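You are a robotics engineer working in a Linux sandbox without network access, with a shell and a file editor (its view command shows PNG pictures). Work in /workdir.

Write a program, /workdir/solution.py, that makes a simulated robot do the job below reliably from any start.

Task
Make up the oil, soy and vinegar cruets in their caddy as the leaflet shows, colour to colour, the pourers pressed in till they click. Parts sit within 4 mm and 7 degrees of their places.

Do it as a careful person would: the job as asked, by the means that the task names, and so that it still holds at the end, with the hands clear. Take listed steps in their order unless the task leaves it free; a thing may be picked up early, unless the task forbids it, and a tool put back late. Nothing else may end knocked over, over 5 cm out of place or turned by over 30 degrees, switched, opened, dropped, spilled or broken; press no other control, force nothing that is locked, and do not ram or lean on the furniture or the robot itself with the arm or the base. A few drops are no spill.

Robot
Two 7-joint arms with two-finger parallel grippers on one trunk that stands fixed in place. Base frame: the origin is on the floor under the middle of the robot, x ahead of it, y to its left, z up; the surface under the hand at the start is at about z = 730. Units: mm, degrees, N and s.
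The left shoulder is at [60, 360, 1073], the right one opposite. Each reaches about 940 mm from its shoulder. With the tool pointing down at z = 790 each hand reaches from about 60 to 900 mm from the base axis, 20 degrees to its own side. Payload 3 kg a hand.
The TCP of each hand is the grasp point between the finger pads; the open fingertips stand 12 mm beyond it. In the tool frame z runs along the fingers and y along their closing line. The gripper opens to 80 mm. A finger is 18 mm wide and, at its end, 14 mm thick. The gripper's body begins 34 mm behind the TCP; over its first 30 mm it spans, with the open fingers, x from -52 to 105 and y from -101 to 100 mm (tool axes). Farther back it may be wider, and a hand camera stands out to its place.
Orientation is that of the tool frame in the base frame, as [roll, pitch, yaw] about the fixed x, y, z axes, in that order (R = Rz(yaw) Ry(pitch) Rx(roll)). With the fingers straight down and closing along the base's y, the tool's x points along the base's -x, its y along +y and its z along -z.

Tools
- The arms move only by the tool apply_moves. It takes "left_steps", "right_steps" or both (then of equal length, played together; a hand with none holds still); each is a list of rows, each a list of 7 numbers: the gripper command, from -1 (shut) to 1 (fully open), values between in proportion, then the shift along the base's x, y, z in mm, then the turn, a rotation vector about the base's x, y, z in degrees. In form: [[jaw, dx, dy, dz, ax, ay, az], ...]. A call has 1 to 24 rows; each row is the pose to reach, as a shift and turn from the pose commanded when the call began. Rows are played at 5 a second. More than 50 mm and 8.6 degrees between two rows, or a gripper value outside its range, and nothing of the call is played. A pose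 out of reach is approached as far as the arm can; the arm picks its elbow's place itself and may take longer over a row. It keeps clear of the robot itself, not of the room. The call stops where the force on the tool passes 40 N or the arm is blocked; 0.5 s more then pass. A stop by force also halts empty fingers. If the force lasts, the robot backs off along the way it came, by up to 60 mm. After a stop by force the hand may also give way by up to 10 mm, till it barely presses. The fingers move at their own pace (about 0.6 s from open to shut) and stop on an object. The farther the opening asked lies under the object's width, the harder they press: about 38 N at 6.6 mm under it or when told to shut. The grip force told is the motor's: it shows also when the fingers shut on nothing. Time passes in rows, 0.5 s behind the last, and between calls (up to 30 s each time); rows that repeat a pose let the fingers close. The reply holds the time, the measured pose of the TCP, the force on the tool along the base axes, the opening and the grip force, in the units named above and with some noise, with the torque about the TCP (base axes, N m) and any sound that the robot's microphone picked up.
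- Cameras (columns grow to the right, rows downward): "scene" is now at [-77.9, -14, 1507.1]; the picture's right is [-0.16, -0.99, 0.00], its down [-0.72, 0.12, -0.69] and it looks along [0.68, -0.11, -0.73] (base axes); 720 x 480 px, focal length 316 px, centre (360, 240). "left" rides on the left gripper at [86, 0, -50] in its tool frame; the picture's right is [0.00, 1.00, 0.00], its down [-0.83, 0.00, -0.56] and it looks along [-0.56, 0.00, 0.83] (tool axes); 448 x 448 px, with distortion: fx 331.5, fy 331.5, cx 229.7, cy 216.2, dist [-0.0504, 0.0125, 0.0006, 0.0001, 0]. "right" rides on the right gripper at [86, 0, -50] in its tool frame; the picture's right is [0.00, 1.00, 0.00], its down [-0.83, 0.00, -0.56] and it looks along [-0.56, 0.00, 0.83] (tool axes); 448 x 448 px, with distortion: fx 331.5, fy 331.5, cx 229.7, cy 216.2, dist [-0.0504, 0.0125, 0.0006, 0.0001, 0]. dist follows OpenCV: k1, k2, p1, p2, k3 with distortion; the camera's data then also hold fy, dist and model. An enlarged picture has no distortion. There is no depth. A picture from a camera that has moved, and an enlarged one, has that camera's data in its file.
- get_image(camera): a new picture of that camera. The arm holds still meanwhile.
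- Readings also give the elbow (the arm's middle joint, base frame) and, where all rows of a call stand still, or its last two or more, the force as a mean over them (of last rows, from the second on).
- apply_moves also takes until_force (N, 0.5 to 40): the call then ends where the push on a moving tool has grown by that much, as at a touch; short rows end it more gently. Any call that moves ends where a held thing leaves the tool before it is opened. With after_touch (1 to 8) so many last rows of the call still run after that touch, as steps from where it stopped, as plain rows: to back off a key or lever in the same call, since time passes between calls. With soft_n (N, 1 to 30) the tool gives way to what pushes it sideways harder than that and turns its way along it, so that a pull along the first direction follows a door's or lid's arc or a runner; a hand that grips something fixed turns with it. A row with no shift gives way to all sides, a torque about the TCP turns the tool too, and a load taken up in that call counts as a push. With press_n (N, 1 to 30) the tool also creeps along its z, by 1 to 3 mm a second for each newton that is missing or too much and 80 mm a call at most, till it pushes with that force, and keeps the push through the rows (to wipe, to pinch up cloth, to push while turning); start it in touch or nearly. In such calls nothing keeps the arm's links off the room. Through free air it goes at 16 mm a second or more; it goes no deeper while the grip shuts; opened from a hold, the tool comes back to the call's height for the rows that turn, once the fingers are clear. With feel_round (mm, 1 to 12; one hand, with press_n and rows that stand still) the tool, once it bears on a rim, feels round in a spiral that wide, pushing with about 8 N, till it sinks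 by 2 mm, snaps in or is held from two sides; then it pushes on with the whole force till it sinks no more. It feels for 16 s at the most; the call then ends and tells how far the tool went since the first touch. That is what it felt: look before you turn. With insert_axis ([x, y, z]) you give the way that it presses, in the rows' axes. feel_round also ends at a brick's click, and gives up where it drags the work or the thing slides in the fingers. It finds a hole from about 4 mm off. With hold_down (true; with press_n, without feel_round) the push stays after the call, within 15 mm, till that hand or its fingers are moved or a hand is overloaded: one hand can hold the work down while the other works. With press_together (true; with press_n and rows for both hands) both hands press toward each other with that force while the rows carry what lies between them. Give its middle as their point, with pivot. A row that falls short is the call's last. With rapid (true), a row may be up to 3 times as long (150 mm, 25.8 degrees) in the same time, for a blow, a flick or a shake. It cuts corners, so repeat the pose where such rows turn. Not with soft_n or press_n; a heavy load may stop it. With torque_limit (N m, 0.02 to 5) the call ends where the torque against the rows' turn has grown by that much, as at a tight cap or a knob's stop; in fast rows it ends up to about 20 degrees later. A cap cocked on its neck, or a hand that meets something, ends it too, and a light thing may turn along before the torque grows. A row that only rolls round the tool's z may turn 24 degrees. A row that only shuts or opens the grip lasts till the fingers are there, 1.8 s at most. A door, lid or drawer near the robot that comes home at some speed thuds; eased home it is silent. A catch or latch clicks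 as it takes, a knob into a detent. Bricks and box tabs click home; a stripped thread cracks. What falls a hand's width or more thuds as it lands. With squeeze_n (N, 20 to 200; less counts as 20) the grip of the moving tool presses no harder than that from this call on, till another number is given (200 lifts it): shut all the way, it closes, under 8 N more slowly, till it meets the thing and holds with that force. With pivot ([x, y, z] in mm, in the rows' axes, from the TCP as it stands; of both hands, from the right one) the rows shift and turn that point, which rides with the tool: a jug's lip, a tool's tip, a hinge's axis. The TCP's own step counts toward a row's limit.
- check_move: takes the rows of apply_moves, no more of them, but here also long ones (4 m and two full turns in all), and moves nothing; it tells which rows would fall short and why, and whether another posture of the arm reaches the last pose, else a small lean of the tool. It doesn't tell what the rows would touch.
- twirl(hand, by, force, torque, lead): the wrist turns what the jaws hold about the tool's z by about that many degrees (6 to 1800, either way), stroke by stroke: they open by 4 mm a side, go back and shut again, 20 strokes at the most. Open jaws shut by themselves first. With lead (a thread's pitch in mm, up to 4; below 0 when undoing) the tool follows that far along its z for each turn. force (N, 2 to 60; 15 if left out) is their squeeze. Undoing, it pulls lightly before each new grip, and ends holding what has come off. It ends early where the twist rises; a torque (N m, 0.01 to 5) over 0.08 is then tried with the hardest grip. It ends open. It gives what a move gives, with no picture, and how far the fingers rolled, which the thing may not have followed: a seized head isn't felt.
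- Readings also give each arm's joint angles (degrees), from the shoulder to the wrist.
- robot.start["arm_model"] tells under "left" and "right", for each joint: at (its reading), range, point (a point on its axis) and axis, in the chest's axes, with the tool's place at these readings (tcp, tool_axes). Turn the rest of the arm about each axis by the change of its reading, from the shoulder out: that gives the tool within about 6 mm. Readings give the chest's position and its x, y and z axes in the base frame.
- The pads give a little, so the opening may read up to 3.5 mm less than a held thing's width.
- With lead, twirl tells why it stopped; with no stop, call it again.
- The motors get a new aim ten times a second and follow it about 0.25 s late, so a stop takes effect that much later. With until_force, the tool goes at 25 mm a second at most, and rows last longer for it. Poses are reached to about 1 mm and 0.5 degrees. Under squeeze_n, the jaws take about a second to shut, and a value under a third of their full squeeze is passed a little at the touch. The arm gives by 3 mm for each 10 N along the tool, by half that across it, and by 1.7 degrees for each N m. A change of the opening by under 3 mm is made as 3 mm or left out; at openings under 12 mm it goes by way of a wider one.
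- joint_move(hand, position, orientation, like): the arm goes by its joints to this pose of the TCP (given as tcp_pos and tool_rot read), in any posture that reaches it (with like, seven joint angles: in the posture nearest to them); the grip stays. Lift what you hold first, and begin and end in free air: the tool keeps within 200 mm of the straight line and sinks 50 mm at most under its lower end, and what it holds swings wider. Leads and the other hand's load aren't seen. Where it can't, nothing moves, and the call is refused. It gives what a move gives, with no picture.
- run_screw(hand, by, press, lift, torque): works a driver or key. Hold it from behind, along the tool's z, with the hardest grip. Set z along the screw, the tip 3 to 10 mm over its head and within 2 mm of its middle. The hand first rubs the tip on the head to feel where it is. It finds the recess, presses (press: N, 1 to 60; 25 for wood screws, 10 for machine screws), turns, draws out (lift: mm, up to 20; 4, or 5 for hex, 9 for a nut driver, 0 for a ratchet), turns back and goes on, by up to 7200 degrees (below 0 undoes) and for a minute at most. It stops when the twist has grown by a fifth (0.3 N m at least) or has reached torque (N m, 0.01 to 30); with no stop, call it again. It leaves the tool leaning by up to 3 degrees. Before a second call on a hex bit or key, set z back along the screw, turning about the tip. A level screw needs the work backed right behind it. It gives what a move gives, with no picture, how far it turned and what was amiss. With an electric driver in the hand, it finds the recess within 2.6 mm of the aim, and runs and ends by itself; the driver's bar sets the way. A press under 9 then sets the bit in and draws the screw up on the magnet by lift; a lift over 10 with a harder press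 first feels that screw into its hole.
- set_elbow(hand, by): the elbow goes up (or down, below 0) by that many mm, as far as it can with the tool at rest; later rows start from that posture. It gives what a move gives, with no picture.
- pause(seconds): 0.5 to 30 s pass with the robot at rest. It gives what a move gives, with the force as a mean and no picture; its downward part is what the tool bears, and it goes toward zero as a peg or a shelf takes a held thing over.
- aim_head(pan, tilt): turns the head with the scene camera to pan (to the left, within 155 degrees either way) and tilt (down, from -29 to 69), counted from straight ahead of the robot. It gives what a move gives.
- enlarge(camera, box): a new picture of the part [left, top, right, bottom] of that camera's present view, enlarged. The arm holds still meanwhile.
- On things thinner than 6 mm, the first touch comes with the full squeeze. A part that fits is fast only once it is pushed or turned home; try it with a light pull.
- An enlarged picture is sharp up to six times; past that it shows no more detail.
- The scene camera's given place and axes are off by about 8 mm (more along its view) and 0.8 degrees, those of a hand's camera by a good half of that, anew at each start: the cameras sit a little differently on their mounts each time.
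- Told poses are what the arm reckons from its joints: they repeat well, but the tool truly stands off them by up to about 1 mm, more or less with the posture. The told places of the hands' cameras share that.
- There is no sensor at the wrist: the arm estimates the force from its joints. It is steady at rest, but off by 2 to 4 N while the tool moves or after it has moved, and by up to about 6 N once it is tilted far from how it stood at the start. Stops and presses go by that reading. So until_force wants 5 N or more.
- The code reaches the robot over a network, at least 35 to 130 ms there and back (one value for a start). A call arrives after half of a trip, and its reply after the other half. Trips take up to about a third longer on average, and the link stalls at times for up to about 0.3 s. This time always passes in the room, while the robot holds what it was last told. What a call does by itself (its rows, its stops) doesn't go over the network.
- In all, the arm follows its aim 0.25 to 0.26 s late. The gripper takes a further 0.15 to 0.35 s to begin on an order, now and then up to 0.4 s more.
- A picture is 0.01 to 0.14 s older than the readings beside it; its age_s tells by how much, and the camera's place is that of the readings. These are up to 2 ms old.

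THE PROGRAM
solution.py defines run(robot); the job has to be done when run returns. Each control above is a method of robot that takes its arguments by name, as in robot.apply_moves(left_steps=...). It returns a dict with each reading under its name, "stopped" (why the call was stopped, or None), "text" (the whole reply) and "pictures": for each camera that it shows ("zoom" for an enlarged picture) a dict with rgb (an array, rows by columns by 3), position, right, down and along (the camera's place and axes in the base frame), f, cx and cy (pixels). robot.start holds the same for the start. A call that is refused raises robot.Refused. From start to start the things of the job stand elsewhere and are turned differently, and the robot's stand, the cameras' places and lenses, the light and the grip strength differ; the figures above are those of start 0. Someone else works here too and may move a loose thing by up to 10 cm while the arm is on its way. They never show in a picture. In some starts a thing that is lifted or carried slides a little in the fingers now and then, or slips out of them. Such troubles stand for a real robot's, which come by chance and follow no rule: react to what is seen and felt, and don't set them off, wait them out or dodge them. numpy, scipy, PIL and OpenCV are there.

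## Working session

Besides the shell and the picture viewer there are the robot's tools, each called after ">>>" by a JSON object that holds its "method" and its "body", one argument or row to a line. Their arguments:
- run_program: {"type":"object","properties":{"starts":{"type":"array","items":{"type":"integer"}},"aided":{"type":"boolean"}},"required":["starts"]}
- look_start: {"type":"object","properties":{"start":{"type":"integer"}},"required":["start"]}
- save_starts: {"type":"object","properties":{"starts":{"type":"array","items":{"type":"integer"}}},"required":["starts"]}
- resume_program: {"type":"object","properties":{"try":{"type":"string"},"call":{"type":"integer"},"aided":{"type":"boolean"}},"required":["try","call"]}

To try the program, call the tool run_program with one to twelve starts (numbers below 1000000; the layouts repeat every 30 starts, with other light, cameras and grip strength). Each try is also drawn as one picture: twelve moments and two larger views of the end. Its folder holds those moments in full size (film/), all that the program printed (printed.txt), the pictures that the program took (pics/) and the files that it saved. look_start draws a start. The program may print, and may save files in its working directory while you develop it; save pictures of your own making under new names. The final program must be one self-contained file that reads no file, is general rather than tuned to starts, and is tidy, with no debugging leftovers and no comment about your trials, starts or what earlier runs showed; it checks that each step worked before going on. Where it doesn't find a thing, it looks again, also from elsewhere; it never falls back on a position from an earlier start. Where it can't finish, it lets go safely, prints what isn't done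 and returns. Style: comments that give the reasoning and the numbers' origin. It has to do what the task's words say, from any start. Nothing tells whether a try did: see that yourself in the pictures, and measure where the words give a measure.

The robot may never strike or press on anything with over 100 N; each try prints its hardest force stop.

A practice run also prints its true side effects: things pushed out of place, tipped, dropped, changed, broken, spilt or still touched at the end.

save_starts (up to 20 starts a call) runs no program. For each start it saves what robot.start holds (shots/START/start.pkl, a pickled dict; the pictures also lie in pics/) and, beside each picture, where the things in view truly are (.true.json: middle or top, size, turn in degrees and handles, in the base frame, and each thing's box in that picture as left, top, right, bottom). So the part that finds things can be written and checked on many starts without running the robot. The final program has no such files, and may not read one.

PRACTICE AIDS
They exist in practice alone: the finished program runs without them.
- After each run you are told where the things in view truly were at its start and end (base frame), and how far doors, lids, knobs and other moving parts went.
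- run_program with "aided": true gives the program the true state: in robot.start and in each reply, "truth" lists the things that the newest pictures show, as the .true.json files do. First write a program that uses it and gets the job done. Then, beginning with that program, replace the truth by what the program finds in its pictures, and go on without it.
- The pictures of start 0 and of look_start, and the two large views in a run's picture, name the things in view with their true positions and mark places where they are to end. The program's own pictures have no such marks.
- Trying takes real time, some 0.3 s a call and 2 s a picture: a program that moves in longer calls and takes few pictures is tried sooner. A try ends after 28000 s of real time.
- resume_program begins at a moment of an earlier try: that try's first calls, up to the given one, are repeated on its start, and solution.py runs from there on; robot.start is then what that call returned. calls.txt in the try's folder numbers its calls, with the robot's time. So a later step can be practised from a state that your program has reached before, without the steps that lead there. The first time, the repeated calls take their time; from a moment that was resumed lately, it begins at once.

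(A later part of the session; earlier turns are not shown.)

```bash
cd /workdir && wc -l dev/src/*.py dev/*.py && cat dev/src/a_shapes.py dev/src/b_view.py
```

```text
  167 dev/src/a_shapes.py
  216 dev/src/b_view.py
  181 dev/src/c_find.py
  138 dev/src/d_body.py
   87 dev/src/e_hand.py
  108 dev/src/f_bench.py
  106 dev/src/g_plan.py
  279 dev/src/h_job.py
   73 dev/dv.py
   28 dev/e1.py
   30 dev/e2.py
   17 dev/e3.py
   21 dev/e4.py
   27 dev/e5.py
   14 dev/e6.py
   52 dev/explib.py
   71 dev/geom.py
   15 dev/mont.py
   31 dev/rect.py
   20 dev/spy.py
   21 dev/t_find.py
 1702 total
from collections import Counter, namedtuple
from functools import cache
from itertools import product

import cv2
import numpy as np
from scipy.spatial.transform import Rotation

UP = np.array([0.0, 0.0, 1.0])
DOWN = np.diag([-1.0, 1.0, -1.0])    # tool axes with the fingers down and the camera facing ahead
TABLE = 730.0                        # height of the table top
FAR = 30.0                           # wider gaps than this make no difference to a plan


def unit(v):
    return v / np.maximum(np.linalg.norm(v, axis=-1, keepdims=True), 1e-12)


def turn(vector):
    """Rotation matrix of a rotation vector in degrees."""
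    return Rotation.from_rotvec(vector, degrees=True).as_matrix()


def turn_of(matrix):
    return Rotation.from_matrix(matrix).as_rotvec(degrees=True)


def heading(yaw):
    yaw = np.radians(yaw)
    return np.stack([np.cos(yaw), np.sin(yaw), 0 * yaw], -1)


def angle(a, b):
    return np.degrees(np.arccos(np.clip(np.sum(unit(a) * unit(b), -1), -1, 1)))


def grid(*ranges):
    return np.stack(np.meshgrid(*ranges, indexing='ij'), -1).reshape(-1, len(ranges))


def span(half, step):
    return np.arange(-round(half / step), round(half / step) + 1) * float(step)


def across(axis):
    """Two unit vectors square to the axis and to each other."""
    a = unit(np.cross(axis, UP if abs(axis[2]) < 0.9 else [1.0, 0, 0]))
    return a, np.cross(axis, a)


# ---------------------------------------------------------------- the kit

CLEAR, GLASS, WHITE, STEEL, BLACK, COLOUR = range(6)    # paints, the most telling one last


class Shape:
    """A turned part, as corners (radius, height over its foot, paint of the next stretch)."""

    def __init__(self, name, *corners):
        self.name = name
        self.r, self.h, paint = np.array(corners, float).T
        self.paint = paint[:-1].astype(int)
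        self.length, self.radius = self.h.max(), self.r.max()
        rise = np.diff(self.h)
        self.rise = np.where(abs(rise) < 1e-3, 1e-3, rise)    # a flat face is a very blunt cone
        self.slope = np.diff(self.r) / self.rise
        # A table of distances from the part, over height and radius, in cells of 0.25 mm out to 100 mm.
        empty = np.ones((int(4 * self.length) + 800, int(4 * self.radius) + 400), np.uint8)
        cv2.fillPoly(empty, [np.round(4 * np.c_[self.r, self.h + 100]).astype(np.int32)], 0)
        self.distances = cv2.distanceTransform(empty, cv2.DIST_L2, cv2.DIST_MASK_PRECISE) / 4


# Outlines measured by fitting enlarged hand-camera pictures taken from many sides.
CRUET = Shape('cruet', (0, 0, GLASS), (23.5, 0, GLASS), (26, 2.5, GLASS), (26, 31.2, COLOUR), (26, 67.5, GLASS),
              (26, 74, GLASS), (13.2, 109, GLASS), (13.2, 115.5, GLASS), (17.5, 115.5, GLASS), (17.5, 118.6, GLASS),
              (13.2, 118.6, GLASS), (13.2, 139, GLASS), (12, 140, GLASS), (0, 140, GLASS))
RING = Shape('ring', (14.1, 1.3, COLOUR), (15.4, 0, COLOUR), (19.8, 0, COLOUR), (20.45, 0.65, COLOUR),
             (20.45, 11.35, COLOUR), (19.8, 12, COLOUR), (15.4, 12, COLOUR), (14.1, 10.7, COLOUR), (14.1, 1.3, COLOUR))
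POURER = Shape('pourer', (0, 0, BLACK), (7.2, 0, BLACK), (9.2, 2.8, BLACK), (9.2, 18, COLOUR), (15.7, 18, COLOUR),
               (16.35, 18.7, COLOUR), (16.35, 29.3, COLOUR), (15.7, 30, COLOUR), (4.4, 30, STEEL), (4.4, 62, STEEL),
               (2.8, 64, STEEL), (0, 64, STEEL))
CAP = Shape('cap', (0, 0, BLACK), (7.9, 0, BLACK), (8.47, 0.6, BLACK), (8.47, 28.9, BLACK), (6.4, 31, BLACK),
            (0, 31, BLACK))
WELL = Shape('well', (33, 10, CLEAR), (33, 21.4, COLOUR), (33, 35, STEEL), (33, 38, STEEL), (31, 40, STEEL),
             (29.2, 40, STEEL), (26.7, 37.6, BLACK), (26.7, 10, BLACK), (0, 10, BLACK))
SLEEVE = Shape('sleeve', (15, 0, WHITE), (15, 19, WHITE), (10, 19, WHITE), (10, 0, WHITE))
PEG = Shape('peg', (4, 0, WHITE), (4, 12, WHITE), (0, 12, WHITE))


class Thing:
    """A shape at a place: foot is the middle of its lower end, axis points to its upper end."""

    def __init__(self, shape, colour, foot, axis=UP):
        self.shape, self.colour = shape, colour
        self.foot, self.axis = np.array(foot, float), unit(np.array(axis, float))
        self.size = np.hypot(shape.radius, shape.length / 2)

    def __str__(self):
        return f'{self.colour} {self.shape.name}'

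    def at(self, height):
        return self.foot + np.multiply.outer(height, self.axis)

    @property
    def middle(self):
        return self.at(self.shape.length / 2)

    @property
    def tilt(self):
        return angle(self.axis, UP)

    def moved(self, shift=0.0, rotation=np.eye(3)):
        return Thing(self.shape, self.colour, rotation @ self.foot + shift, rotation @ self.axis)

    def distance(self, points):
        table, offsets = self.shape.distances, points - self.foot
        height = offsets @ self.axis
        radius = np.sqrt(np.maximum(np.einsum('...i,...i', offsets, offsets) - height ** 2, 0))
        return table[np.clip(4 * height + 400.5, 0, table.shape[0] - 1).astype(int),
                     np.minimum(4 * radius + 0.5, table.shape[1] - 1).astype(int)]

    def cast(self, eye, rays):
        """Distance along each unit ray to the first hit (inf for a miss) and the paint there."""
        s = self.shape
        height, climb = (eye - self.foot) @ self.axis, (rays @ self.axis)[:, None]
        out, drift = eye - self.foot - height * self.axis, rays - climb * self.axis
        radius, growth = s.r[:-1] + s.slope * (height - s.h[:-1]), s.slope * climb
        a = (drift ** 2).sum(1)[:, None] - growth ** 2 + 1e-12
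        b = (drift @ out)[:, None] - radius * growth
        square = b * b - a * (out @ out - radius ** 2)
        root = np.sqrt(np.maximum(square, 0))
        best = np.full(a.shape, np.inf)
        for t in ((root - b) / a, (-root - b) / a):
            share = (height + t * climb - s.h[:-1]) / s.rise
            best = np.where((square > 0) & (share >= 0) & (share <= 1) & (t > 0) & (t < best), t, best)
        far = best.min(1)
        return far, np.where(np.isfinite(far), s.paint[best.argmin(1)], CLEAR)

    def outline(self, eye, spacing):
        """Points where the eye sees two paints meet, with the direction across the sight line
        that leaves the more telling paint, that paint and the other one."""
        s = self.shape
        a, b = across(self.axis)
        points, tangents = [], []
        for r, h in set(zip(s.r, s.h)):
            count = int(2 * np.pi * r / spacing)
            phi = (np.arange(count)[:, None] + 0.5) * 2 * np.pi / max(count, 1)
            points.append(self.at(h) + r * (np.cos(phi) * a + np.sin(phi) * b))
            tangents.append(np.cos(phi) * b - np.sin(phi) * a)
        local = np.array([a, b, self.axis]) @ (eye - self.foot)
        for r, h, rise, slope in zip(s.r, s.h, s.rise, s.slope):    # the two grazing lines of each cone
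            grazing = (r + slope * (local[2] - h)) / max(np.hypot(*local[:2]), 1e-6)
            count = int(abs(rise) / spacing)
            if count and abs(grazing) < 1:
                up = (np.arange(count) + 0.5) * rise / count
                for phi in np.arctan2(local[1], local[0]) + np.array([-1, 1]) * np.arccos(grazing):
                    side = np.cos(phi) * a + np.sin(phi) * b
                    points.append(self.at(h + up) + np.outer(r + slope * up, side))
                    tangents.append(np.tile(self.axis + slope * side, (count, 1)))
        points = np.vstack(points)
        normals = unit(np.cross(points - eye, np.vstack(tangents)))
        reach = np.linalg.norm(points - eye, axis=1)
        far, paint = self.cast(eye, unit(np.vstack([points - 0.04 * normals, points + 0.04 * normals]) - eye))
        (near, beyond), (one, other) = far.reshape(2, -1), paint.reshape(2, -1)
        keep = (one != other) & (np.minimum(near, beyond) > reach - 3.0)
        normals = np.where((one > other)[:, None], normals, -normals)
        return points[keep], normals[keep], np.maximum(one, other)[keep], np.minimum(one, other)[keep]


# ---------------------------------------------------------------- pictures

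def finger_boxes(width):
    """The fingers as boxes (lower and upper corner, tool frame), measured with the other hand's camera."""
    boxes = []
    for inner, outer, half, back, front in ((0, 15, 9, -8, 12), (6, 21, 10, -15, -6), (11, 26.5, 10.5, -36, -14)):
        boxes.append([[-half, width / 2 + inner, back], [half, width / 2 + outer, front]])
        boxes.append([[-half, -width / 2 - outer, back], [half, -width / 2 - inner, front]])
    return np.array(boxes, float)


def camera_of(picture):
    axes = Rotation.from_matrix([picture[k] for k in ('right', 'down', 'along')]).as_matrix()
    return np.array(picture['position'], float), axes, picture['f'], np.array([picture['cx'], picture['cy']]) - 0.5


class Mount:
    """A hand camera as it is told to sit in the tool frame, and the shift and turn (in the camera's own
    axes) by which it is found to be off that."""

    def __init__(self, picture, tcp, tool):
        eye, axes, self.f, self.centre = camera_of(picture)
        self.eye, self.axes, self.size = (eye - tcp) @ tool, axes @ tool, np.array(picture['rgb'].shape[1::-1])
        self.shift, self.turn = np.zeros(3), np.zeros(3)
        self.gain = np.ones(3, np.float32)    # undoes the cast of the lamps and of the sensor


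class View:
    """What a hand camera sees from a pose; with a picture, that picture freed of its distortion."""

    def __init__(self, mount, tcp, tool, width, held=None, picture=None):
        self.mount, self.tcp, self.tool, self.width = mount, tcp, tool, width
        self.held = [held] if held else []
        if picture is None:
            self.told_eye, self.told_axes = tcp + tool @ mount.eye, mount.axes @ tool.T
            self.f, self.centre, self.size = mount.f, mount.centre, mount.size
            return
        self.told_eye, self.told_axes, self.f, self.centre = camera_of(picture)
        self.raw = np.ascontiguousarray(picture['rgb'], np.uint8)
        self.size = np.array(self.raw.shape[1::-1])
        if 'dist' in picture:
            lens = np.array([[self.f, 0, self.centre[0]], [0, picture['fy'], self.centre[1]], [0, 0, 1]])
            plain = lens.copy()
            plain[1, 1] = self.f
            maps = cv2.initUndistortRectifyMap(lens, np.array(picture['dist'], float), None, plain,
                                               self.raw.shape[1::-1], cv2.CV_32FC1)
            self.raw = cv2.remap(self.raw, *maps, cv2.INTER_CUBIC, borderMode=cv2.BORDER_REPLICATE)

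    @property
    def rgb(self):
        return self.raw * self.mount.gain

    @property
    def eye(self):
        return self.told_eye + self.mount.shift @ self.told_axes

    @property
    def axes(self):
        return turn(self.mount.turn).T @ self.told_axes

    def project(self, points):
        local = (points - self.eye) @ self.axes.T
        return self.centre + self.f * local[..., :2] / np.maximum(local[..., 2:], 1.0)

    def rays(self, pixels):
        flat = (pixels - self.centre) / self.f
        return unit(np.concatenate([flat, np.ones_like(flat[..., :1])], -1) @ self.axes)

    def on_level(self, pixels, z):
        rays = self.rays(pixels)
        return self.eye + rays * (z - self.eye[2]) / np.minimum(rays[..., 2:], -1e-3)

    def scale(self, point):
        """Millimetres a pixel, at the point."""
        return max((point - self.eye) @ self.axes[2], 1.0) / self.f

    def sample(self, image, pixels):
        shape = pixels.shape[:-1]
        flat = pixels.reshape(shape[0], -1, 2).astype(np.float32)
        values = cv2.remap(image, flat, None, cv2.INTER_LINEAR, borderMode=cv2.BORDER_REPLICATE)
        return values.reshape(shape + image.shape[2:])

    def shows(self, points, things=(), margin=2.0):
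        """Which points are in the frame and hidden neither by the fingers nor by one of the things."""
        eye = self.eye
        pixels = self.project(points)
        seen = ((pixels > 3) & (pixels < self.size - 4)).all(1)
        reach = np.linalg.norm(points - eye, axis=1)
        rays = (points - eye) / reach[:, None]
        start, slopes = (eye - self.tcp) @ self.tool, rays @ self.tool + 1e-9
        for low, high in finger_boxes(self.width):
            ends = (np.array([low - margin, high + margin]) - start)[:, None] / slopes
            enter, leave = ends.min(0).max(1), ends.max(0).min(1)
            seen &= (enter > leave) | (enter > reach)
        for thing in things:
            offset = thing.middle - eye
            if (np.linalg.norm(np.cross(rays, offset), axis=1) < thing.shape.radius + thing.shape.length / 2).any():
                seen &= thing.cast(eye, rays)[0] > reach - 1.0
        return seen


def tint(rgb, colour):
    """How far pixels lean to a paint, from log ratios, which shade and exposure leave alone.
    The kit's paints come to about 0.8; bamboo, grey and black to 0 or less, the amber glass to 0.15."""
    r, g, b = np.moveaxis(np.log(rgb + 10.0), -1, 0)
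    if colour == 'red':
        return 1.2 * (r - g - 0.35)
    if colour == 'green':
        return 1.4 * np.minimum(g - r, g - b + 0.2)
    return 1.5 * (b - g)


def contrast(inner, outer, paint, other, colour):
    """0 to 1: how much the colours on the two sides of an edge look like the two paints."""
    darker = np.log((outer.max(-1) + 8.0) / (inner.max(-1) + 8.0))
    paint, other = (p.reshape((-1,) + (1,) * (darker.ndim - 1)) for p in (paint, other))
    score = np.linalg.norm(outer - inner, axis=-1) / (0.25 * np.linalg.norm(outer + inner, axis=-1) / 2 + 8.0)
    score = np.where(paint == BLACK, (darker - 0.15) / 0.5, score)
    if colour != 'black':
        within, without = tint(inner, colour), tint(outer, colour)
        lean = np.minimum(within - without, within) / 0.35
        # Through the glass the label's far side shows dimmer, and the oil's glass is itself reddish.
        lean = np.where(other == GLASS, np.minimum(within / 0.35, np.maximum(lean, -darker / 0.4)), lean)
        score = np.where(paint == COLOUR, lean, score)
    return np.clip(score, 0, 1)


def find_edges(view, thing, reach, others=()):
    """Looks across the thing's outline, up to reach mm either way, for the picture's own edges.
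    Gives the outline's points and normals, the offsets found (mm), their weights and the paints."""
    scale = view.scale(thing.middle)
    points, normals, paint, other = thing.outline(view.eye, max(thing.shape.radius / 12, 1.2 * scale))
    if len(points):
        keep = view.shows(points, others)
        points, normals, paint, other = points[keep], normals[keep], paint[keep], other[keep]
    if not len(points):
        return points, normals, np.zeros(0), np.zeros(0), paint
    step = max(0.5 * scale, reach / 24)
    side = max(2, int(round(max(1.5 * scale, 0.4) / step)))    # the paints are read just past the blur
    count = int(np.ceil(reach / step))
    offsets = np.arange(-count - side, count + side + 1) * step
    along = np.cross(normals, unit(points - view.eye)) * max(0.6 * scale, 0.25)
    line = points[:, None] + offsets[:, None] * normals[:, None]
    image = cv2.GaussianBlur(view.rgb, (0, 0), max(0.5, 0.6 * step / scale))
    colours = sum(view.sample(image, view.project(line + k * along[:, None])) for k in (-1, 0, 1)) / 3
    fits = contrast(colours[:, :-2 * side], colours[:, 2 * side:], paint, other, thing.colour)
    sharp = np.linalg.norm(colours[:, 2:] - colours[:, :-2], axis=-1)[:, side - 1:colours.shape[1] - side - 1]
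    offsets = offsets[side:-side]
    rows = np.arange(len(points))
    peak = np.pad((sharp[:, 1:-1] >= sharp[:, :-2]) & (sharp[:, 1:-1] >= sharp[:, 2:]), ((0, 0), (1, 1)))
    merit = peak * fits * sharp ** 0.3 * np.exp(-(offsets / reach) ** 2)
    best = np.clip(merit.argmax(1), 1, len(offsets) - 2)
    before, top, after = (sharp[rows, best + k] for k in (-1, 0, 1))
    between = np.clip(0.5 * (after - before) / np.maximum(2 * top - before - after, 1e-6), -0.5, 0.5)
    return points, normals, offsets[best] + between * step, fits[rows, best] * peak[rows, best], paint


TRUST = np.array([0, 0.3, 0.5, 0.3, 1.0, 1.0])    # by paint: glass and steel mirror their surroundings


def fit(things, views, reaches=(4, 2, 1), others=(), priors=None, mount=None, slack=0.3):
    """Moves the things, and the camera's mount if given, till their outlines lie on the views' edges.
    priors holds, for each thing, rows (direction, lever, target, sigma) that draw its point at height
    lever to target along direction. Each view may slide by about slack mm, as told poses do.
    Gives for each thing the share of its outline that was found."""
    first_view = 6 * len(things) + 6
    slides = np.zeros((len(views), 3))
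    total = first_view + slides.size
    for reach in np.repeat(reaches, 2):
        blocks = []
        for v, view in enumerate(views):
            for t, thing in enumerate(things):
                hiding = [*others, *things[:t], *things[t + 1:], *view.held]
                scale = view.scale(thing.middle)
                points, normals, offsets, weights, paint = find_edges(
                    view, thing.moved(slides[v]), max(reach, 1.5 * scale), hiding)
                rows = np.zeros((len(points), total))
                rows[:, 6 * t:6 * t + 6] = np.hstack([normals, np.cross(points - thing.middle, normals)])
                rows[:, first_view + 3 * v:first_view + 3 * v + 3] = normals
                if view.mount is mount:
                    rows[:, first_view - 6:first_view] = -np.hstack(
                        [normals @ view.axes.T, np.cross(points - view.eye, normals) @ view.axes.T])
                sigma = np.full(len(points), 0.25 + 0.6 * scale)
                blocks.append((rows, offsets, weights, TRUST[paint], sigma, np.full(len(points), t)))
        rows, offsets, weights, trust, sigma, owner = (np.concatenate(part) for part in zip(*blocks))
        # Light damping keeps what the outlines leave open; a mount is off by some 4 mm and 0.4 degrees.
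        damping = np.r_[np.tile([0.02] * 3 + [12.0] * 3, len(things)), [1 / 4 ** 2] * 3, [np.radians(0.4) ** -2] * 3,
                        np.full(slides.size, slack ** -2)]
        matrix, vector = np.diag(damping), np.zeros(total)
        vector[first_view:] = -damping[first_view:] * slides.ravel()
        if mount:
            vector[first_view - 6:first_view] = -damping[first_view - 6:first_view] * np.r_[
                mount.shift, np.radians(mount.turn)]
        for t, thing in enumerate(things):
            for direction, lever, target, spread in (priors[t] if priors else ()):
                row = np.zeros(total)
                row[6 * t:6 * t + 6] = np.r_[direction, np.cross(thing.at(lever) - thing.middle, direction)]
                matrix += np.outer(row, row) / spread ** 2
                vector += row * (target - thing.at(lever) @ direction) / spread ** 2
        change = np.zeros(total)
        for share in (1.0, 0.5, 0.3, 0.2):
            agree = 1 / (1 + ((offsets - rows @ change) / np.maximum(share * reach, 0.8 * sigma)) ** 2) ** 2
            weighted = rows.T * (weights * trust * agree / sigma ** 2)
            change = np.linalg.solve(matrix + weighted @ rows, vector + weighted @ offsets)
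        for t, thing in enumerate(things):
            middle = thing.middle + change[6 * t:6 * t + 3]
            thing.axis = turn(np.degrees(change[6 * t + 3:6 * t + 6])) @ thing.axis
            thing.foot = middle - thing.axis * thing.shape.length / 2
        slides += change[first_view:].reshape(-1, 3)
        if mount:
            mount.shift = mount.shift + change[first_view - 6:first_view - 3]
            mount.turn = mount.turn + np.degrees(change[first_view - 3:first_view])
    found = weights * trust * (abs(offsets - rows @ change) < 1.5 * sigma)
    return [found[owner == t].sum() / max(trust[owner == t].sum(), 15.0) for t in range(len(things))]
```

```bash
cd /workdir && cat dev/src/c_find.py dev/src/d_body.py
```

```text
# ---------------------------------------------------------------- finding things

COLOURS = ('red', 'green', 'blue')
BOARD_TOP = TABLE + 12
BOARD_HALF = np.array([170.0, 400.0])
# For each shape: the height of its painted band, the least and most area (mm2) that it shows,
# and how far the middle of that patch may lie from the band's own.
MARKS = {CRUET: (49.3, 250, 6000, 27), RING: (6, 150, 2600, 10), POURER: (24, 100, 2000, 8), CAP: (15.5, 90, 1500, 10),
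         WELL: (28, 60, 2500, 40)}


def rest_poses(shape):
    """The ways a shape comes to rest: its axis, and the height of its band over what it lies on."""
    poses = [(UP, MARKS[shape][0])]
    if shape in (CRUET, POURER, CAP):
        poses += [(heading(yaw), shape.radius) for yaw in range(0, 360 if shape is POURER else 180, 15)]
    if shape is POURER:    # tipped onto its stopper
        poses += [(unit(heading(yaw) + 0.47 * UP), 17.5) for yaw in range(0, 360, 30)]
    if shape is RING:      # half off the board
        poses += [(unit(UP + 0.5 * heading(yaw)), 14) for yaw in range(0, 360, 90)]
    return poses


def patches(view, colour):
    """Middles and pixel counts of the picture's patches of a colour."""
    rgb = cv2.GaussianBlur(view.rgb, (0, 0), 0.8)
    if colour == 'black':
        # Dark against the surroundings: a closing of about 45 mm wipes a cap out, and leaves shadows.
        size = int(45 * view.f / max(view.eye[2] - TABLE, 100)) | 1
        light = rgb.max(-1) + 8
        mask = light < 0.55 * cv2.morphologyEx(light, cv2.MORPH_CLOSE, np.ones((size, size), np.uint8))
        mask &= np.max([tint(rgb, c) for c in COLOURS], 0) < 0.35
        mask = cv2.morphologyEx(mask.astype(np.uint8), cv2.MORPH_OPEN, np.ones((size // 8 | 1,) * 2, np.uint8))
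    else:
        mask = cv2.morphologyEx((tint(rgb, colour) > 0.3).astype(np.uint8), cv2.MORPH_CLOSE, np.ones((3, 3), np.uint8))
    _, _, stats, middles = cv2.connectedComponentsWithStats(mask)
    return zip(middles[1:], stats[1:, cv2.CC_STAT_AREA])


def match(thing, views, shifts, others=()):
    """For each shift of the thing, 0 to 1: how well the painted edges of its outline meet the views.
    One view alone gives two thirds at most, so that agreement between views wins.
    Also gives how many whole views of it there were."""
    total, weight = np.zeros(len(shifts)), 0.0
    for view in views:
        if (abs(view.project(thing.middle) - view.size / 2) > 0.6 * view.size).any():
            continue
        if thing.shape is CRUET and abs(unit(thing.middle - view.eye) @ thing.axis) > 0.9:
            continue    # seen end on, the label mirrors its surroundings and shows no colour
        points, normals, paint, other = thing.outline(view.eye, thing.shape.radius / 5)
        painted = paint >= BLACK
        if painted.sum() < 8:
            continue
        keep = painted & view.shows(points, [*others, *view.held])
        if keep.sum() < 0.3 * painted.sum():
            continue
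        moves = view.project(thing.middle + shifts) - view.project(thing.middle)
        image = view.rgb
        side = max(1.7 * view.scale(thing.middle), 3.0 if thing.shape is CRUET else 1.8) * normals[keep]
        inner, outer = (view.sample(image, view.project(points[keep] + k * side)[:, None] + moves) for k in (-1, 1))
        total += contrast(inner, outer, paint[keep], other[keep], thing.colour).sum(0) / painted.sum()
        weight += keep.sum() / painted.sum()
    return total / (weight + 0.5), weight


def search(shape, colour, views, known, allowed, levels=(TABLE, BOARD_TOP)):
    """Places where the views show such a thing, as (score, thing), the best first.
    Patches that a known thing explains are passed over, and so are places that allowed() rejects."""
    band, least, most, play = MARKS[shape]
    near = grid(span(play, max(2, play / 10)), span(play, max(2, play / 10)), [0])
    close = grid(span(6, 2), span(6, 2), span(4, 4))
    found = []
    for view in views:
        for pixel, count in patches(view, colour):
            spot, ray = view.on_level(pixel, BOARD_TOP + 12), view.rays(pixel[None])
            if not (least < count * view.scale(spot) ** 2 < most and view.shows(spot[None])[0]):
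                continue
            if any(t.cast(view.eye, ray)[1][0] == (BLACK if colour == 'black' else COLOUR) and
                   colour in ('black', t.colour) for t in known):
                continue
            if any(score > 0.5 and np.linalg.norm(np.cross(t.at(band) - view.eye, ray[0])) < play + 2
                   for score, t in found):
                continue
            poses = []
            for axis, height in rest_poses(shape):
                spot = view.on_level(pixel, np.mean(levels) + height)
                if allowed(spot):
                    thing = Thing(shape, colour, spot - band * axis, axis)
                    scores = match(thing, [view], near)[0]
                    poses.append((scores.max() + 0.05 * (axis is UP), height, thing.moved(near[scores.argmax()])))
            options = []
            for score, height, thing in sorted(poses, key=lambda pose: -pose[0])[:3]:
                sight = thing.at(band) - view.eye
                for level in levels if score > 0.2 else ():
                    option = thing.moved(sight * (level + height - thing.at(band)[2]) / sight[2])
                    scores = match(option, views, close, known)[0]
                    options.append((scores.max(), option.moved(close[scores.argmax()])))
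            if options:
                found.append(max(options, key=lambda option: option[0]))
    best = []
    for score, thing in sorted(found, key=lambda option: -option[0]):
        if all(np.linalg.norm(thing.at(band) - t.at(band)) > 1.7 * shape.radius for _, t in best):
            best.append((score, thing))
    return best


def flipped(thing):
    """The same thing end for end, about its painted band."""
    band = MARKS[thing.shape][0]
    return Thing(thing.shape, thing.colour, thing.at(2 * band), -thing.axis)


def best_layout(score, views, start, stages):
    """Coarse-to-fine search for the (x, y, yaw) of a flat layout; stages are (half ranges, steps)."""
    best = np.array(start, float)
    for halves, steps in stages:
        trials = best + grid(*map(span, halves, steps))
        ahead, left = heading(trials[:, 2])[:, None], heading(trials[:, 2] + 90)[:, None]

        def place(local):
            return trials[:, None] * [1, 1, 0] + local[:, :1] * ahead + local[:, 1:2] * left + local[:, 2:] * UP

        best = trials[sum(score(view, place) for view in views).argmax()]
    return best


def read(view, image, points):
    """The image's values at points, and whether these lie in the frame and clear of the fingers."""
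    pixels = view.project(points)
    seen = ((pixels > 0) & (pixels < view.size - 1)).all(-1)
    seen &= (pixels[..., 1] < 0.68 * view.size[1]) | (abs(pixels[..., 0] / view.size[0] - 0.5) < 0.23)
    return view.sample(image, pixels), seen


def balance(mount, views):
    """Sets the camera's gains so that the bare table before the board, which is grey, looks it."""
    strip = grid(np.arange(390, 471, 20), span(300, 20), [TABLE])[None]
    samples = [read(view, view.raw, strip) for view in views if view.mount is mount]
    grey = np.median(np.vstack([values[seen] for values, seen in samples]), axis=0)
    mount.gain = np.float32(grey.mean() / grey)


def find_board(views, guess):
    """The board's (x, y, yaw): its outline is where yellow bamboo gives way to the grey table."""
    rim = np.array([[x, y, BOARD_TOP] for x in (-170, 170) for y in span(380, 40)] +
                   [[x, y, BOARD_TOP] for x in span(150, 20) for y in (-400, 400)], float)
    outward = np.c_[np.sign(rim[:, :2]) * (abs(rim[:, :2]) == BOARD_HALF), np.zeros(len(rim))]

    def score(view, place):
        yellow = cv2.GaussianBlur(np.log((view.rgb[..., 1] + 10.0) / (view.rgb[..., 2] + 10.0)), (0, 0), 1.0)
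        yellow = yellow.astype(np.float32)
        shown = (((view.eye - guess * [1, 1, 0] - rim) * outward).sum(1) > 0)[:, None]    # its sides are bamboo too
        edge, total = rim - shown * (BOARD_TOP - TABLE) * UP, 0
        for gap in (2.5, 12):    # the wide gap draws the coarse search in, the narrow one sets the edge
            (inner, seen), (outer, also) = (read(view, yellow, place(edge + k * gap * outward)) for k in (-1, 1))
            total = total + (np.clip(inner - outer, -0.3, 0.3) * seen * also).sum(1)
        return total

    return best_layout(score, views, guess, [((100, 100, 6), (10, 10, 1.5)), ((10, 10, 1.2), (2, 2, 0.3)),
                                             ((1.5, 1.5, 0.2), (0.5, 0.5, 0.1))])


LEAFLET_LEAN = np.array([np.sin(np.radians(28)), 0, np.cos(np.radians(28))])    # up its face


def find_leaflet(views, board):
    """The (x, y, yaw) of the leaflet's lower edge, from its three large cruets and its view from above."""
    marks = {}    # measured on its face: to the left of the middle, and up from the table
    for colour, left, up, disc in zip(COLOURS, (64, 24, -15), (83, 77, 72), (-81, -125, -171)):
        spots = np.vstack([grid([left - 4, left + 4], up + np.array([-20, -7, 7, 28])), [disc, 68] + grid([-5, 5], [-5, 5])])
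        marks[colour] = TABLE * UP + spots[:, :1] * [0, 1, 0] + spots[:, 1:] * LEAFLET_LEAN

    def score(view, place):
        rgb = cv2.GaussianBlur(view.rgb, (0, 0), 2.0)
        return sum(np.multiply(*read(view, np.clip(tint(rgb, colour), 0, 0.5), place(points))).sum(1)
                   for colour, points in marks.items())

    behind = np.r_[board[:2] + (BOARD_HALF[0] + 40) * heading(board[2])[:2], board[2]]
    return best_layout(score, views, behind, [((60, 560, 10), (10, 10, 5)), ((10, 10, 4), (2, 2, 1))])


# ---------------------------------------------------------------- the robot's body
# A pose is six numbers: the TCP, the fingers' swing from straight down (a level rotation vector)
# and the yaw under that swing. The yaw is not wrapped, so a straight line between two poses
# never winds the wrist through its stop.

def tool_of(pose):
    return turn(pose[..., 3:] * [1, 1, 0]) @ turn(pose[..., 3:] * UP) @ DOWN


def pose_of(tcp, tool, near_yaw):
    fingers = tool[..., 2]
    swing = unit(np.cross(-UP, fingers)) * angle(-UP, fingers)[..., None]
    flat = turn(-swing) @ tool
    yaw = np.degrees(np.arctan2(-flat[..., 1, 0], -flat[..., 0, 0]))
    return np.concatenate([tcp, swing + np.multiply.outer((yaw - near_yaw + 180) % 360 - 180 + near_yaw, UP)], -1)


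def tilt_of(pose):
    return np.linalg.norm(pose[..., 3:5], axis=-1)


def shifted(pose, shift):
    return pose + np.r_[shift, 0, 0, 0]


def line(poses, step, turn_step):
    """The way through the poses, cut into steps; the first pose is left out."""
    legs = []
    for a, b in zip(poses, poses[1:]):
        count = max(np.linalg.norm(b[:3] - a[:3]) / step, (tilt_of(b - a) + abs(b[5] - a[5])) / turn_step, 1)
        legs.append(np.linspace(a, b, int(np.ceil(count)) + 1)[1:])
    return np.vstack(legs)


class Arm:
    """The arm's kinematics. Like the robot, it follows the tool with the least motion of its joints."""

    def __init__(self, side, start):
        model, origin, chest = start['arm_model'][side], start['chest position'], np.array(start['chest axes'])
        self.zero, self.limits = np.array(model['at']), np.array(model['range'])
        self.points, self.axes = model['point'] @ chest + origin, model['axis'] @ chest
        self.tcp, self.tool = model['tcp'] @ chest + origin, (model['tool_axes'] @ chest).T
        self.shoulder = self.points[0]
        self.side = np.sign(self.shoulder[1])

    def bearing(self, point):
        return np.degrees(np.arctan2(point[..., 1] - self.shoulder[1], point[..., 0] - self.shoulder[0]))

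    def pose(self, tcp, tool):
        """The pose, with the yaw that lies in the last joint's range (its middle is 45 degrees off)."""
        return pose_of(tcp, tool, self.bearing(tcp) - 45 * self.side)

    def chain(self, joints):
        """For each posture: the joints' points and axes, the TCP and the tool's axes."""
        rotation, shift = np.tile(np.eye(3), (len(joints), 1, 1)), np.zeros((len(joints), 3))
        points, axes = [], []
        for point, axis, change in zip(self.points, self.axes, (joints - self.zero).T):
            points.append(rotation @ point + shift)
            axes.append(rotation @ axis)
            rotation = rotation @ turn(np.outer(change, axis))
            shift = points[-1] - rotation @ point
        return np.stack(points, 1), np.stack(axes, 1), rotation @ self.tcp + shift, rotation @ self.tool

    def follow(self, joints, ways):
        """Runs the ways (steps by ways by 6) from a posture. Gives the postures along them and how many
        degrees each way leaves to the nearest joint stop (below 0 where it is out of reach)."""
        joints, postures = np.tile(joints, (ways.shape[1], 1)), []
        for poses in [*ways, ways[-1], ways[-1], ways[-1]]:
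            points, axes, tcp, tool = self.chain(joints)
            # Lengths count in units of 300 mm, which makes them comparable to radians.
            miss = np.c_[(poses[:, :3] - tcp) / 300, np.radians(turn_of(tool_of(poses) @ tool.transpose(0, 2, 1)))]
            jacobian = np.concatenate([np.cross(axes, tcp[:, None] - points) / 300, axes], 2)
            square = jacobian.transpose(0, 2, 1) @ jacobian + 0.002 * np.eye(6)
            joints = joints + np.degrees(jacobian @ np.linalg.solve(square, miss[..., None]))[..., 0]
            postures.append(joints)
        postures = np.array(postures[:len(ways) - 1] + postures[-1:])
        low, high = self.limits.T.copy()
        low[3] = 32    # the arm is at full stretch with the elbow at 27 degrees
        spare = np.minimum(postures - low, high - postures).min((0, 2))
        return postures, np.where(np.linalg.norm(miss, axis=1) < 0.004, spare, -99)

    def balls(self, joints):
        """Centres and radii of balls that cover the forearm and the wrist, for each posture."""
        points, _, tcp, tool = self.chain(joints)
        forearm = np.linspace(points[:, 3], points[:, 5], 9, axis=1)
        wrist = tcp[:, None] - np.array([150, 175, 200, 225, 255])[:, None] * tool[:, None, :, 2]
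        return np.concatenate([forearm, wrist], 1), np.r_[np.full(9, 66.0), np.full(5, 50.0)]


def skin(low, high, spacing):
    points = grid(*(np.linspace(a, b, int(np.ceil((b - a) / spacing)) + 1) for a, b in zip(low, high)))
    return points[((points == low) | (points == high)).any(1)]


# The gripper's body with the wrist's bulge, the box on one side of it, the camera and its stalk on the
# other, and the flange; measured with the other hand's camera, in the tool frame.
HAND_SKIN = np.vstack([skin((-21, -103, -62), (21, 103, -34), 8), skin((-21, -103, -142), (21, 103, -62), 20),
                       skin((-52, -17, -84), (-21, 17, -46), 9), skin((74, -14, -86), (97, 14, -51), 9),
                       skin((97, -14, -86), (110, 14, -62), 9), skin((21, -8, -102), (74, 8, -70), 16),
                       skin((-45, -36, -140), (45, 36, -110), 18)])


@cache
def hand_points(shut, opened):
    """Points on the hand, with its fingers anywhere between two openings."""
    boxes = np.stack([finger_boxes(shut), finger_boxes(opened)])
    return np.vstack([HAND_SKIN, *(skin(low, high, 5) for low, high in zip(boxes.min(0)[:, 0], boxes.max(0)[:, 1]))])


class Block:
    """A box in the room, given by two opposite corners in a frame at origin with these axes (rows)."""

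    def __init__(self, origin, axes, low, high):
        self.axes, self.half = np.array(axes), (np.array(high) - low) / 2
        self.middle, self.size = origin + (low + self.half) @ self.axes, np.linalg.norm(self.half)

    def distance(self, points):
        out = abs((points - self.middle) @ self.axes.T) - self.half
        return np.linalg.norm(np.maximum(out, 0), axis=-1) + np.minimum(out.max(-1), 0)


def gaps(points, radii, solids):
    """For each set of balls (sets by balls by 3), its gap to each solid; at most FAR."""
    result = np.full((len(points), len(solids)), FAR)
    low, high = points.min(1) - np.max(radii), points.max(1) + np.max(radii)
    for s, solid in enumerate(solids):
        near = np.linalg.norm(np.clip(solid.middle, low, high) - solid.middle, axis=1) < solid.size + FAR
        if near.any():
            result[near, s] = np.minimum((solid.distance(points[near]) - radii).min(1), FAR)
    return result


def hand_gaps(arm, poses, postures, shut, opened, solids):
    """For each pose, the gap between the robot and each solid."""
    points = poses[:, None, :3] + hand_points(round(float(shut), 1), round(float(opened), 1)) @ tool_of(poses).transpose(0, 2, 1)
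    return np.minimum(gaps(points, 0.0, solids), gaps(*arm.balls(postures), solids))
```

```bash
cd /workdir && cat dev/src/e_hand.py dev/src/f_bench.py
```

```text
# ---------------------------------------------------------------- a hand

class Setback(Exception):
    """A step did not go as planned; the text says what was seen or felt."""


class Hand:
    def __init__(self, robot, side):
        self.robot, self.side, self.arm = robot, side, Arm(side, robot.start)
        self.note(robot.start, 0.0)
        self.pose = self.arm.pose(self.tcp, self.tool)
        self.mount = Mount(robot.start['pictures'][side], self.tcp, self.tool)
        self.opening = 80.0          # as last asked for
        self.held = None             # the thing between the fingers, in the tool frame
        self.rest = np.array([430, 500 * self.arm.side, 1080, 0, 0, 0.0])    # clear of the other arm's work

    def note(self, reply, near_yaw=None):
        self.tcp, rotation, self.joints, self.force, self.width = (
            np.array(reply[f'{self.side}_{key}'], float)
            for key in ('tcp_pos', 'tool_rot', 'joint angles', 'wrist_force', 'width'))
        self.tool = Rotation.from_euler('xyz', rotation, degrees=True).as_matrix()
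        self.pose = pose_of(self.tcp, self.tool, self.pose[5] if near_yaw is None else near_yaw)
        return reply

    @property
    def load(self):
        """The held thing where it is in the room."""
        return self.held and self.held.moved(self.tcp, self.tool)

    def hold(self, thing):
        self.held = thing.moved(-self.tcp).moved(rotation=self.tool.T)

    def play(self, poses, **options):
        """Plays the poses as rows, in as many calls as they take, up to the first stop. Gives the last reply."""
        for first in range(0, len(poses), 24):
            part = np.array(poses[first:first + 24])
            rows = np.c_[np.full(len(part), self.opening / 40 - 1), part[:, :3] - self.tcp,
                         turn_of(tool_of(part) @ self.tool.T)]
            reply = self.robot.apply_moves(**{f'{self.side}_steps': rows.tolist()}, **options)
            if self.note(reply, (self.pose[5] + part[-1, 5]) / 2)['stopped']:
                break
        return reply

    def move(self, *poses, step=40):
        """Through free air; the last row is repeated so that the arm has settled for a picture."""
        reply = self.play([*line([self.pose, *poses], step, 6), poses[-1]])
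        if reply['stopped'] or np.linalg.norm(self.tcp - poses[-1][:3]) > 4:
            raise Setback(f'the {self.side} hand did not get where it was sent ({reply["stopped"]})')

    def feel(self, pose, force, step=3.0):
        """Slowly toward the pose until the push has grown by force. Gives the last reply."""
        return self.play(line([self.pose, pose], step, 2), until_force=force)

    def grip(self, opening):
        self.opening = float(np.clip(opening, 0, 80))
        return self.play([self.pose] * 2)

    def view(self, picture=None):
        return View(self.mount, self.tcp, self.tool, self.width, self.load, picture)

    def look(self):
        return self.view(self.robot.get_image(camera=self.side)['pictures'][self.side])

    def zoom(self, points, margin):
        """An enlarged picture of the points with margin mm round them."""
        view, points = self.view(), np.reshape(points, (-1, 3))
        pixels = view.project(points)
        side = np.ptp(pixels, axis=0).max() + 2 * margin / view.scale(points.mean(0))
        side = int(np.clip(side, view.size[0] / 6, view.size[0]))    # it is sharp up to six times
        left, top = np.clip((pixels.min(0) + pixels.max(0) - side) / 2, 0, view.size - side).astype(int).tolist()
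        reply = self.robot.enlarge(camera=self.side, box=[left, top, left + side, top + side])
        return self.view(reply['pictures']['zoom'])

    def aimed(self, point, yaw, pitch, distance):
        """Poses from which the camera faces the point; a pitch over 0 makes it look more steeply down."""
        poses = np.c_[np.zeros((len(yaw), 3)), heading(yaw + 90)[:, :2] * pitch[:, None], yaw]
        ahead = self.mount.eye + np.outer(distance, self.mount.axes[2])
        poses[:, :3] = point - np.einsum('nij,nj->ni', tool_of(poses), ahead)
        return poses

    def postures(self, poses):
        """The postures in which the arm would arrive at each pose, and the degrees left to a joint's stop."""
        postures, spare = self.arm.follow(self.joints, np.vstack([
            np.linspace(self.pose, shifted(poses, 60 * UP), 8)[1:], poses[None]]))
        return postures[-1], spare


# ---------------------------------------------------------------- the table and the ways over it

def staying(thing, level=None, sideways=None, lean=None):
    """Priors for fit(): the thing's middle keeps its height and its place to so many mm, its axis to so many
    degrees. An outline has hundreds of points, so it takes a small figure to hold out against it."""
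    half, priors = thing.shape.length / 2, []
    for way, spread in zip(np.eye(3), (sideways, sideways, level)):
        if spread:
            priors.append((way, half, thing.middle @ way, spread))
    if lean:    # points far out on the axis fix its direction and little else
        priors += [(way, half + 5000, thing.at(half + 5000) @ way, 5000 * np.radians(lean)) for way in across(thing.axis)]
    return priors


class Bench:
    """What is known of the table, and the hands' free moves over it."""

    def __init__(self, robot):
        self.hands = [Hand(robot, side) for side in ('left', 'right')]
        self.table = Block(np.zeros(3), np.eye(3), (200, -1500, 0), (1500, 1500, TABLE))
        self.blocks, self.wells, self.pins, self.parts = [self.table], [], [], []

    def things(self, *apart):
        return [thing for thing in self.wells + self.pins + self.parts if thing not in apart]

    def lay_out(self, board, leaflet):
        """Sets the furniture from the (x, y, yaw) of the board and of the leaflet's foot."""
        self.origin, self.axes = np.r_[board[:2], 0], np.array([heading(board[2]), heading(board[2] + 90), UP])
        self.leaflet = Block(np.r_[leaflet[:2], TABLE], [np.cross(heading(leaflet[2] + 90), LEAFLET_LEAN),
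                             heading(leaflet[2] + 90), LEAFLET_LEAN], (0, -212, 0), (150, 212, 300))
        row = unit(self.wells[0].foot - self.wells[2].foot)
        self.blocks = [
            self.table, self.leaflet,
            Block(self.origin, self.axes, (*-BOARD_HALF, TABLE), (*BOARD_HALF, BOARD_TOP)),
            Block(self.wells[1].foot, [np.cross(row, UP), row, UP], (-45, -135, 0), (45, 135, 10)),    # caddy
            Block(self.origin, self.axes, (355, -1500, 0), (600, 1500, 2000)),                         # wall
            Block(self.origin, self.axes, (270, -1500, 990), (600, 1500, 1080)),                       # sill
            Block(self.origin, self.axes, (-500, -1500, 0), (600, -640, 860))]                         # side table
        self.pins = [Thing(shape, None, self.origin + [x, y, BOARD_TOP] @ self.axes)
                     for shape, x in ((SLEEVE, 20), (PEG, 115)) for y in (-190, -270, -350)]

    def travel(self, hand, goal, apart=()):
        """Up, over and down to the pose, no higher than it takes to keep 20 mm from everything:
        what slips out on the way then has the shortest fall."""
        for other in self.hands:
            if other is not hand and goal is not hand.rest and np.linalg.norm(other.tcp - other.rest[:3]) > 100:
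                self.travel(other, other.rest)
        solids, options = self.blocks + self.things(*apart), []
        for level, pulled_in in grid(np.arange(760, 1101, 34), (0, 1)):
            ends = [np.r_[pose[:2], max(pose[2], level), pose[3:]] for pose in (hand.pose, goal)]
            # A wide turn may need the room, or the reach, that there is only at half an arm's length.
            halfway = [np.r_[hand.arm.shoulder[:2] + 500 * heading(hand.arm.bearing(pose))[:2], pose[2:]] for pose in ends]
            corners = [ends[0], *(halfway if pulled_in else []), ends[1]]
            over = np.vstack([ends[0], line(corners, 20, 8)])
            postures, spare = hand.arm.follow(hand.joints, np.vstack([over, goal])[:, None])
            if spare[0] < 1:
                continue
            room = hand_gaps(hand.arm, over, postures[:-1, 0], hand.width, max(hand.width, hand.opening), solids).min()
            if hand.held:
                shape = hand.held.shape
                balls = hand.held.at(np.linspace(0.4 * shape.radius, shape.length - 0.4 * shape.radius, 6))
                room = min(room, gaps(over[:, None, :3] + balls @ tool_of(over).transpose(0, 2, 1), shape.radius, solids).min())
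            options.append((room, corners))
            if room >= 20:
                break
        room, corners = max(options, key=lambda option: option[0], default=(0, None))
        if room < 2:
            raise Setback(f'there is no free way for the {hand.side} hand')
        # Upright legs are calls of their own, since the arm cuts the corners within a call.
        for leg in (corners[:1], corners[1:], [goal]):
            if len(leg) > 1 or abs(leg[-1] - hand.pose).max() > 1.5:
                hand.move(*leg)

    def lookouts(self, hand, point, options, apart=()):
        """The poses for rows (yaw from the arm's bearing, pitch, distance), and which of them will do."""
        yaw, pitch, distance = np.array(options, float).T
        poses = hand.aimed(point, hand.arm.bearing(point) + yaw, pitch, distance)
        postures, spare = hand.postures(poses)
        room = hand_gaps(hand.arm, poses, postures, hand.width, hand.width, self.blocks + self.things(*apart)).min(1)
        return poses, (spare > 8) & (room > 22)

    def sweep(self):
        """Pictures of the whole table from over 300 mm above it: a slanting row and a steep one."""
        views = []
        for hand in self.hands:
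            self.travel(hand, hand.rest)
            for x, z, pitch, sides in ((450, 1090, 0, (600, 360, 120)), (650, 1060, 20, (120, 360, 600))):
                for y in sides:
                    self.travel(hand, np.array([x, y * hand.arm.side, z, 0, pitch, 0.0]))
                    views.append(hand.look())
        return views

    def calibrate(self, hand):
        """Finds how the camera is off its told place, from the wells as seen from many sides."""
        point = self.wells[1].at(35) + 40 * hand.arm.side * self.axes[1]
        options = [(yaw * -hand.arm.side, pitch, distance) for yaw, pitch, distance in
                   ((-70, 0, 260), (-35, -20, 340), (0, 0, 230), (0, 22, 300), (35, -20, 280), (70, 0, 340), (130, -10, 260))]
        poses, fine = self.lookouts(hand, point, options)
        views = []
        for pose in poses[fine]:
            self.travel(hand, pose)
            views.append(hand.zoom([well.at(35) for well in self.wells], 45))
        level = [staying(Thing(WELL, None, [*well.foot[:2], BOARD_TOP]), 0.1, lean=0.1) for well in self.wells]
        for reaches in ((8, 4), (2, 1)):
            shares = fit(self.wells, views, reaches, self.parts, level, hand.mount, 0.5)
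        return shares
```

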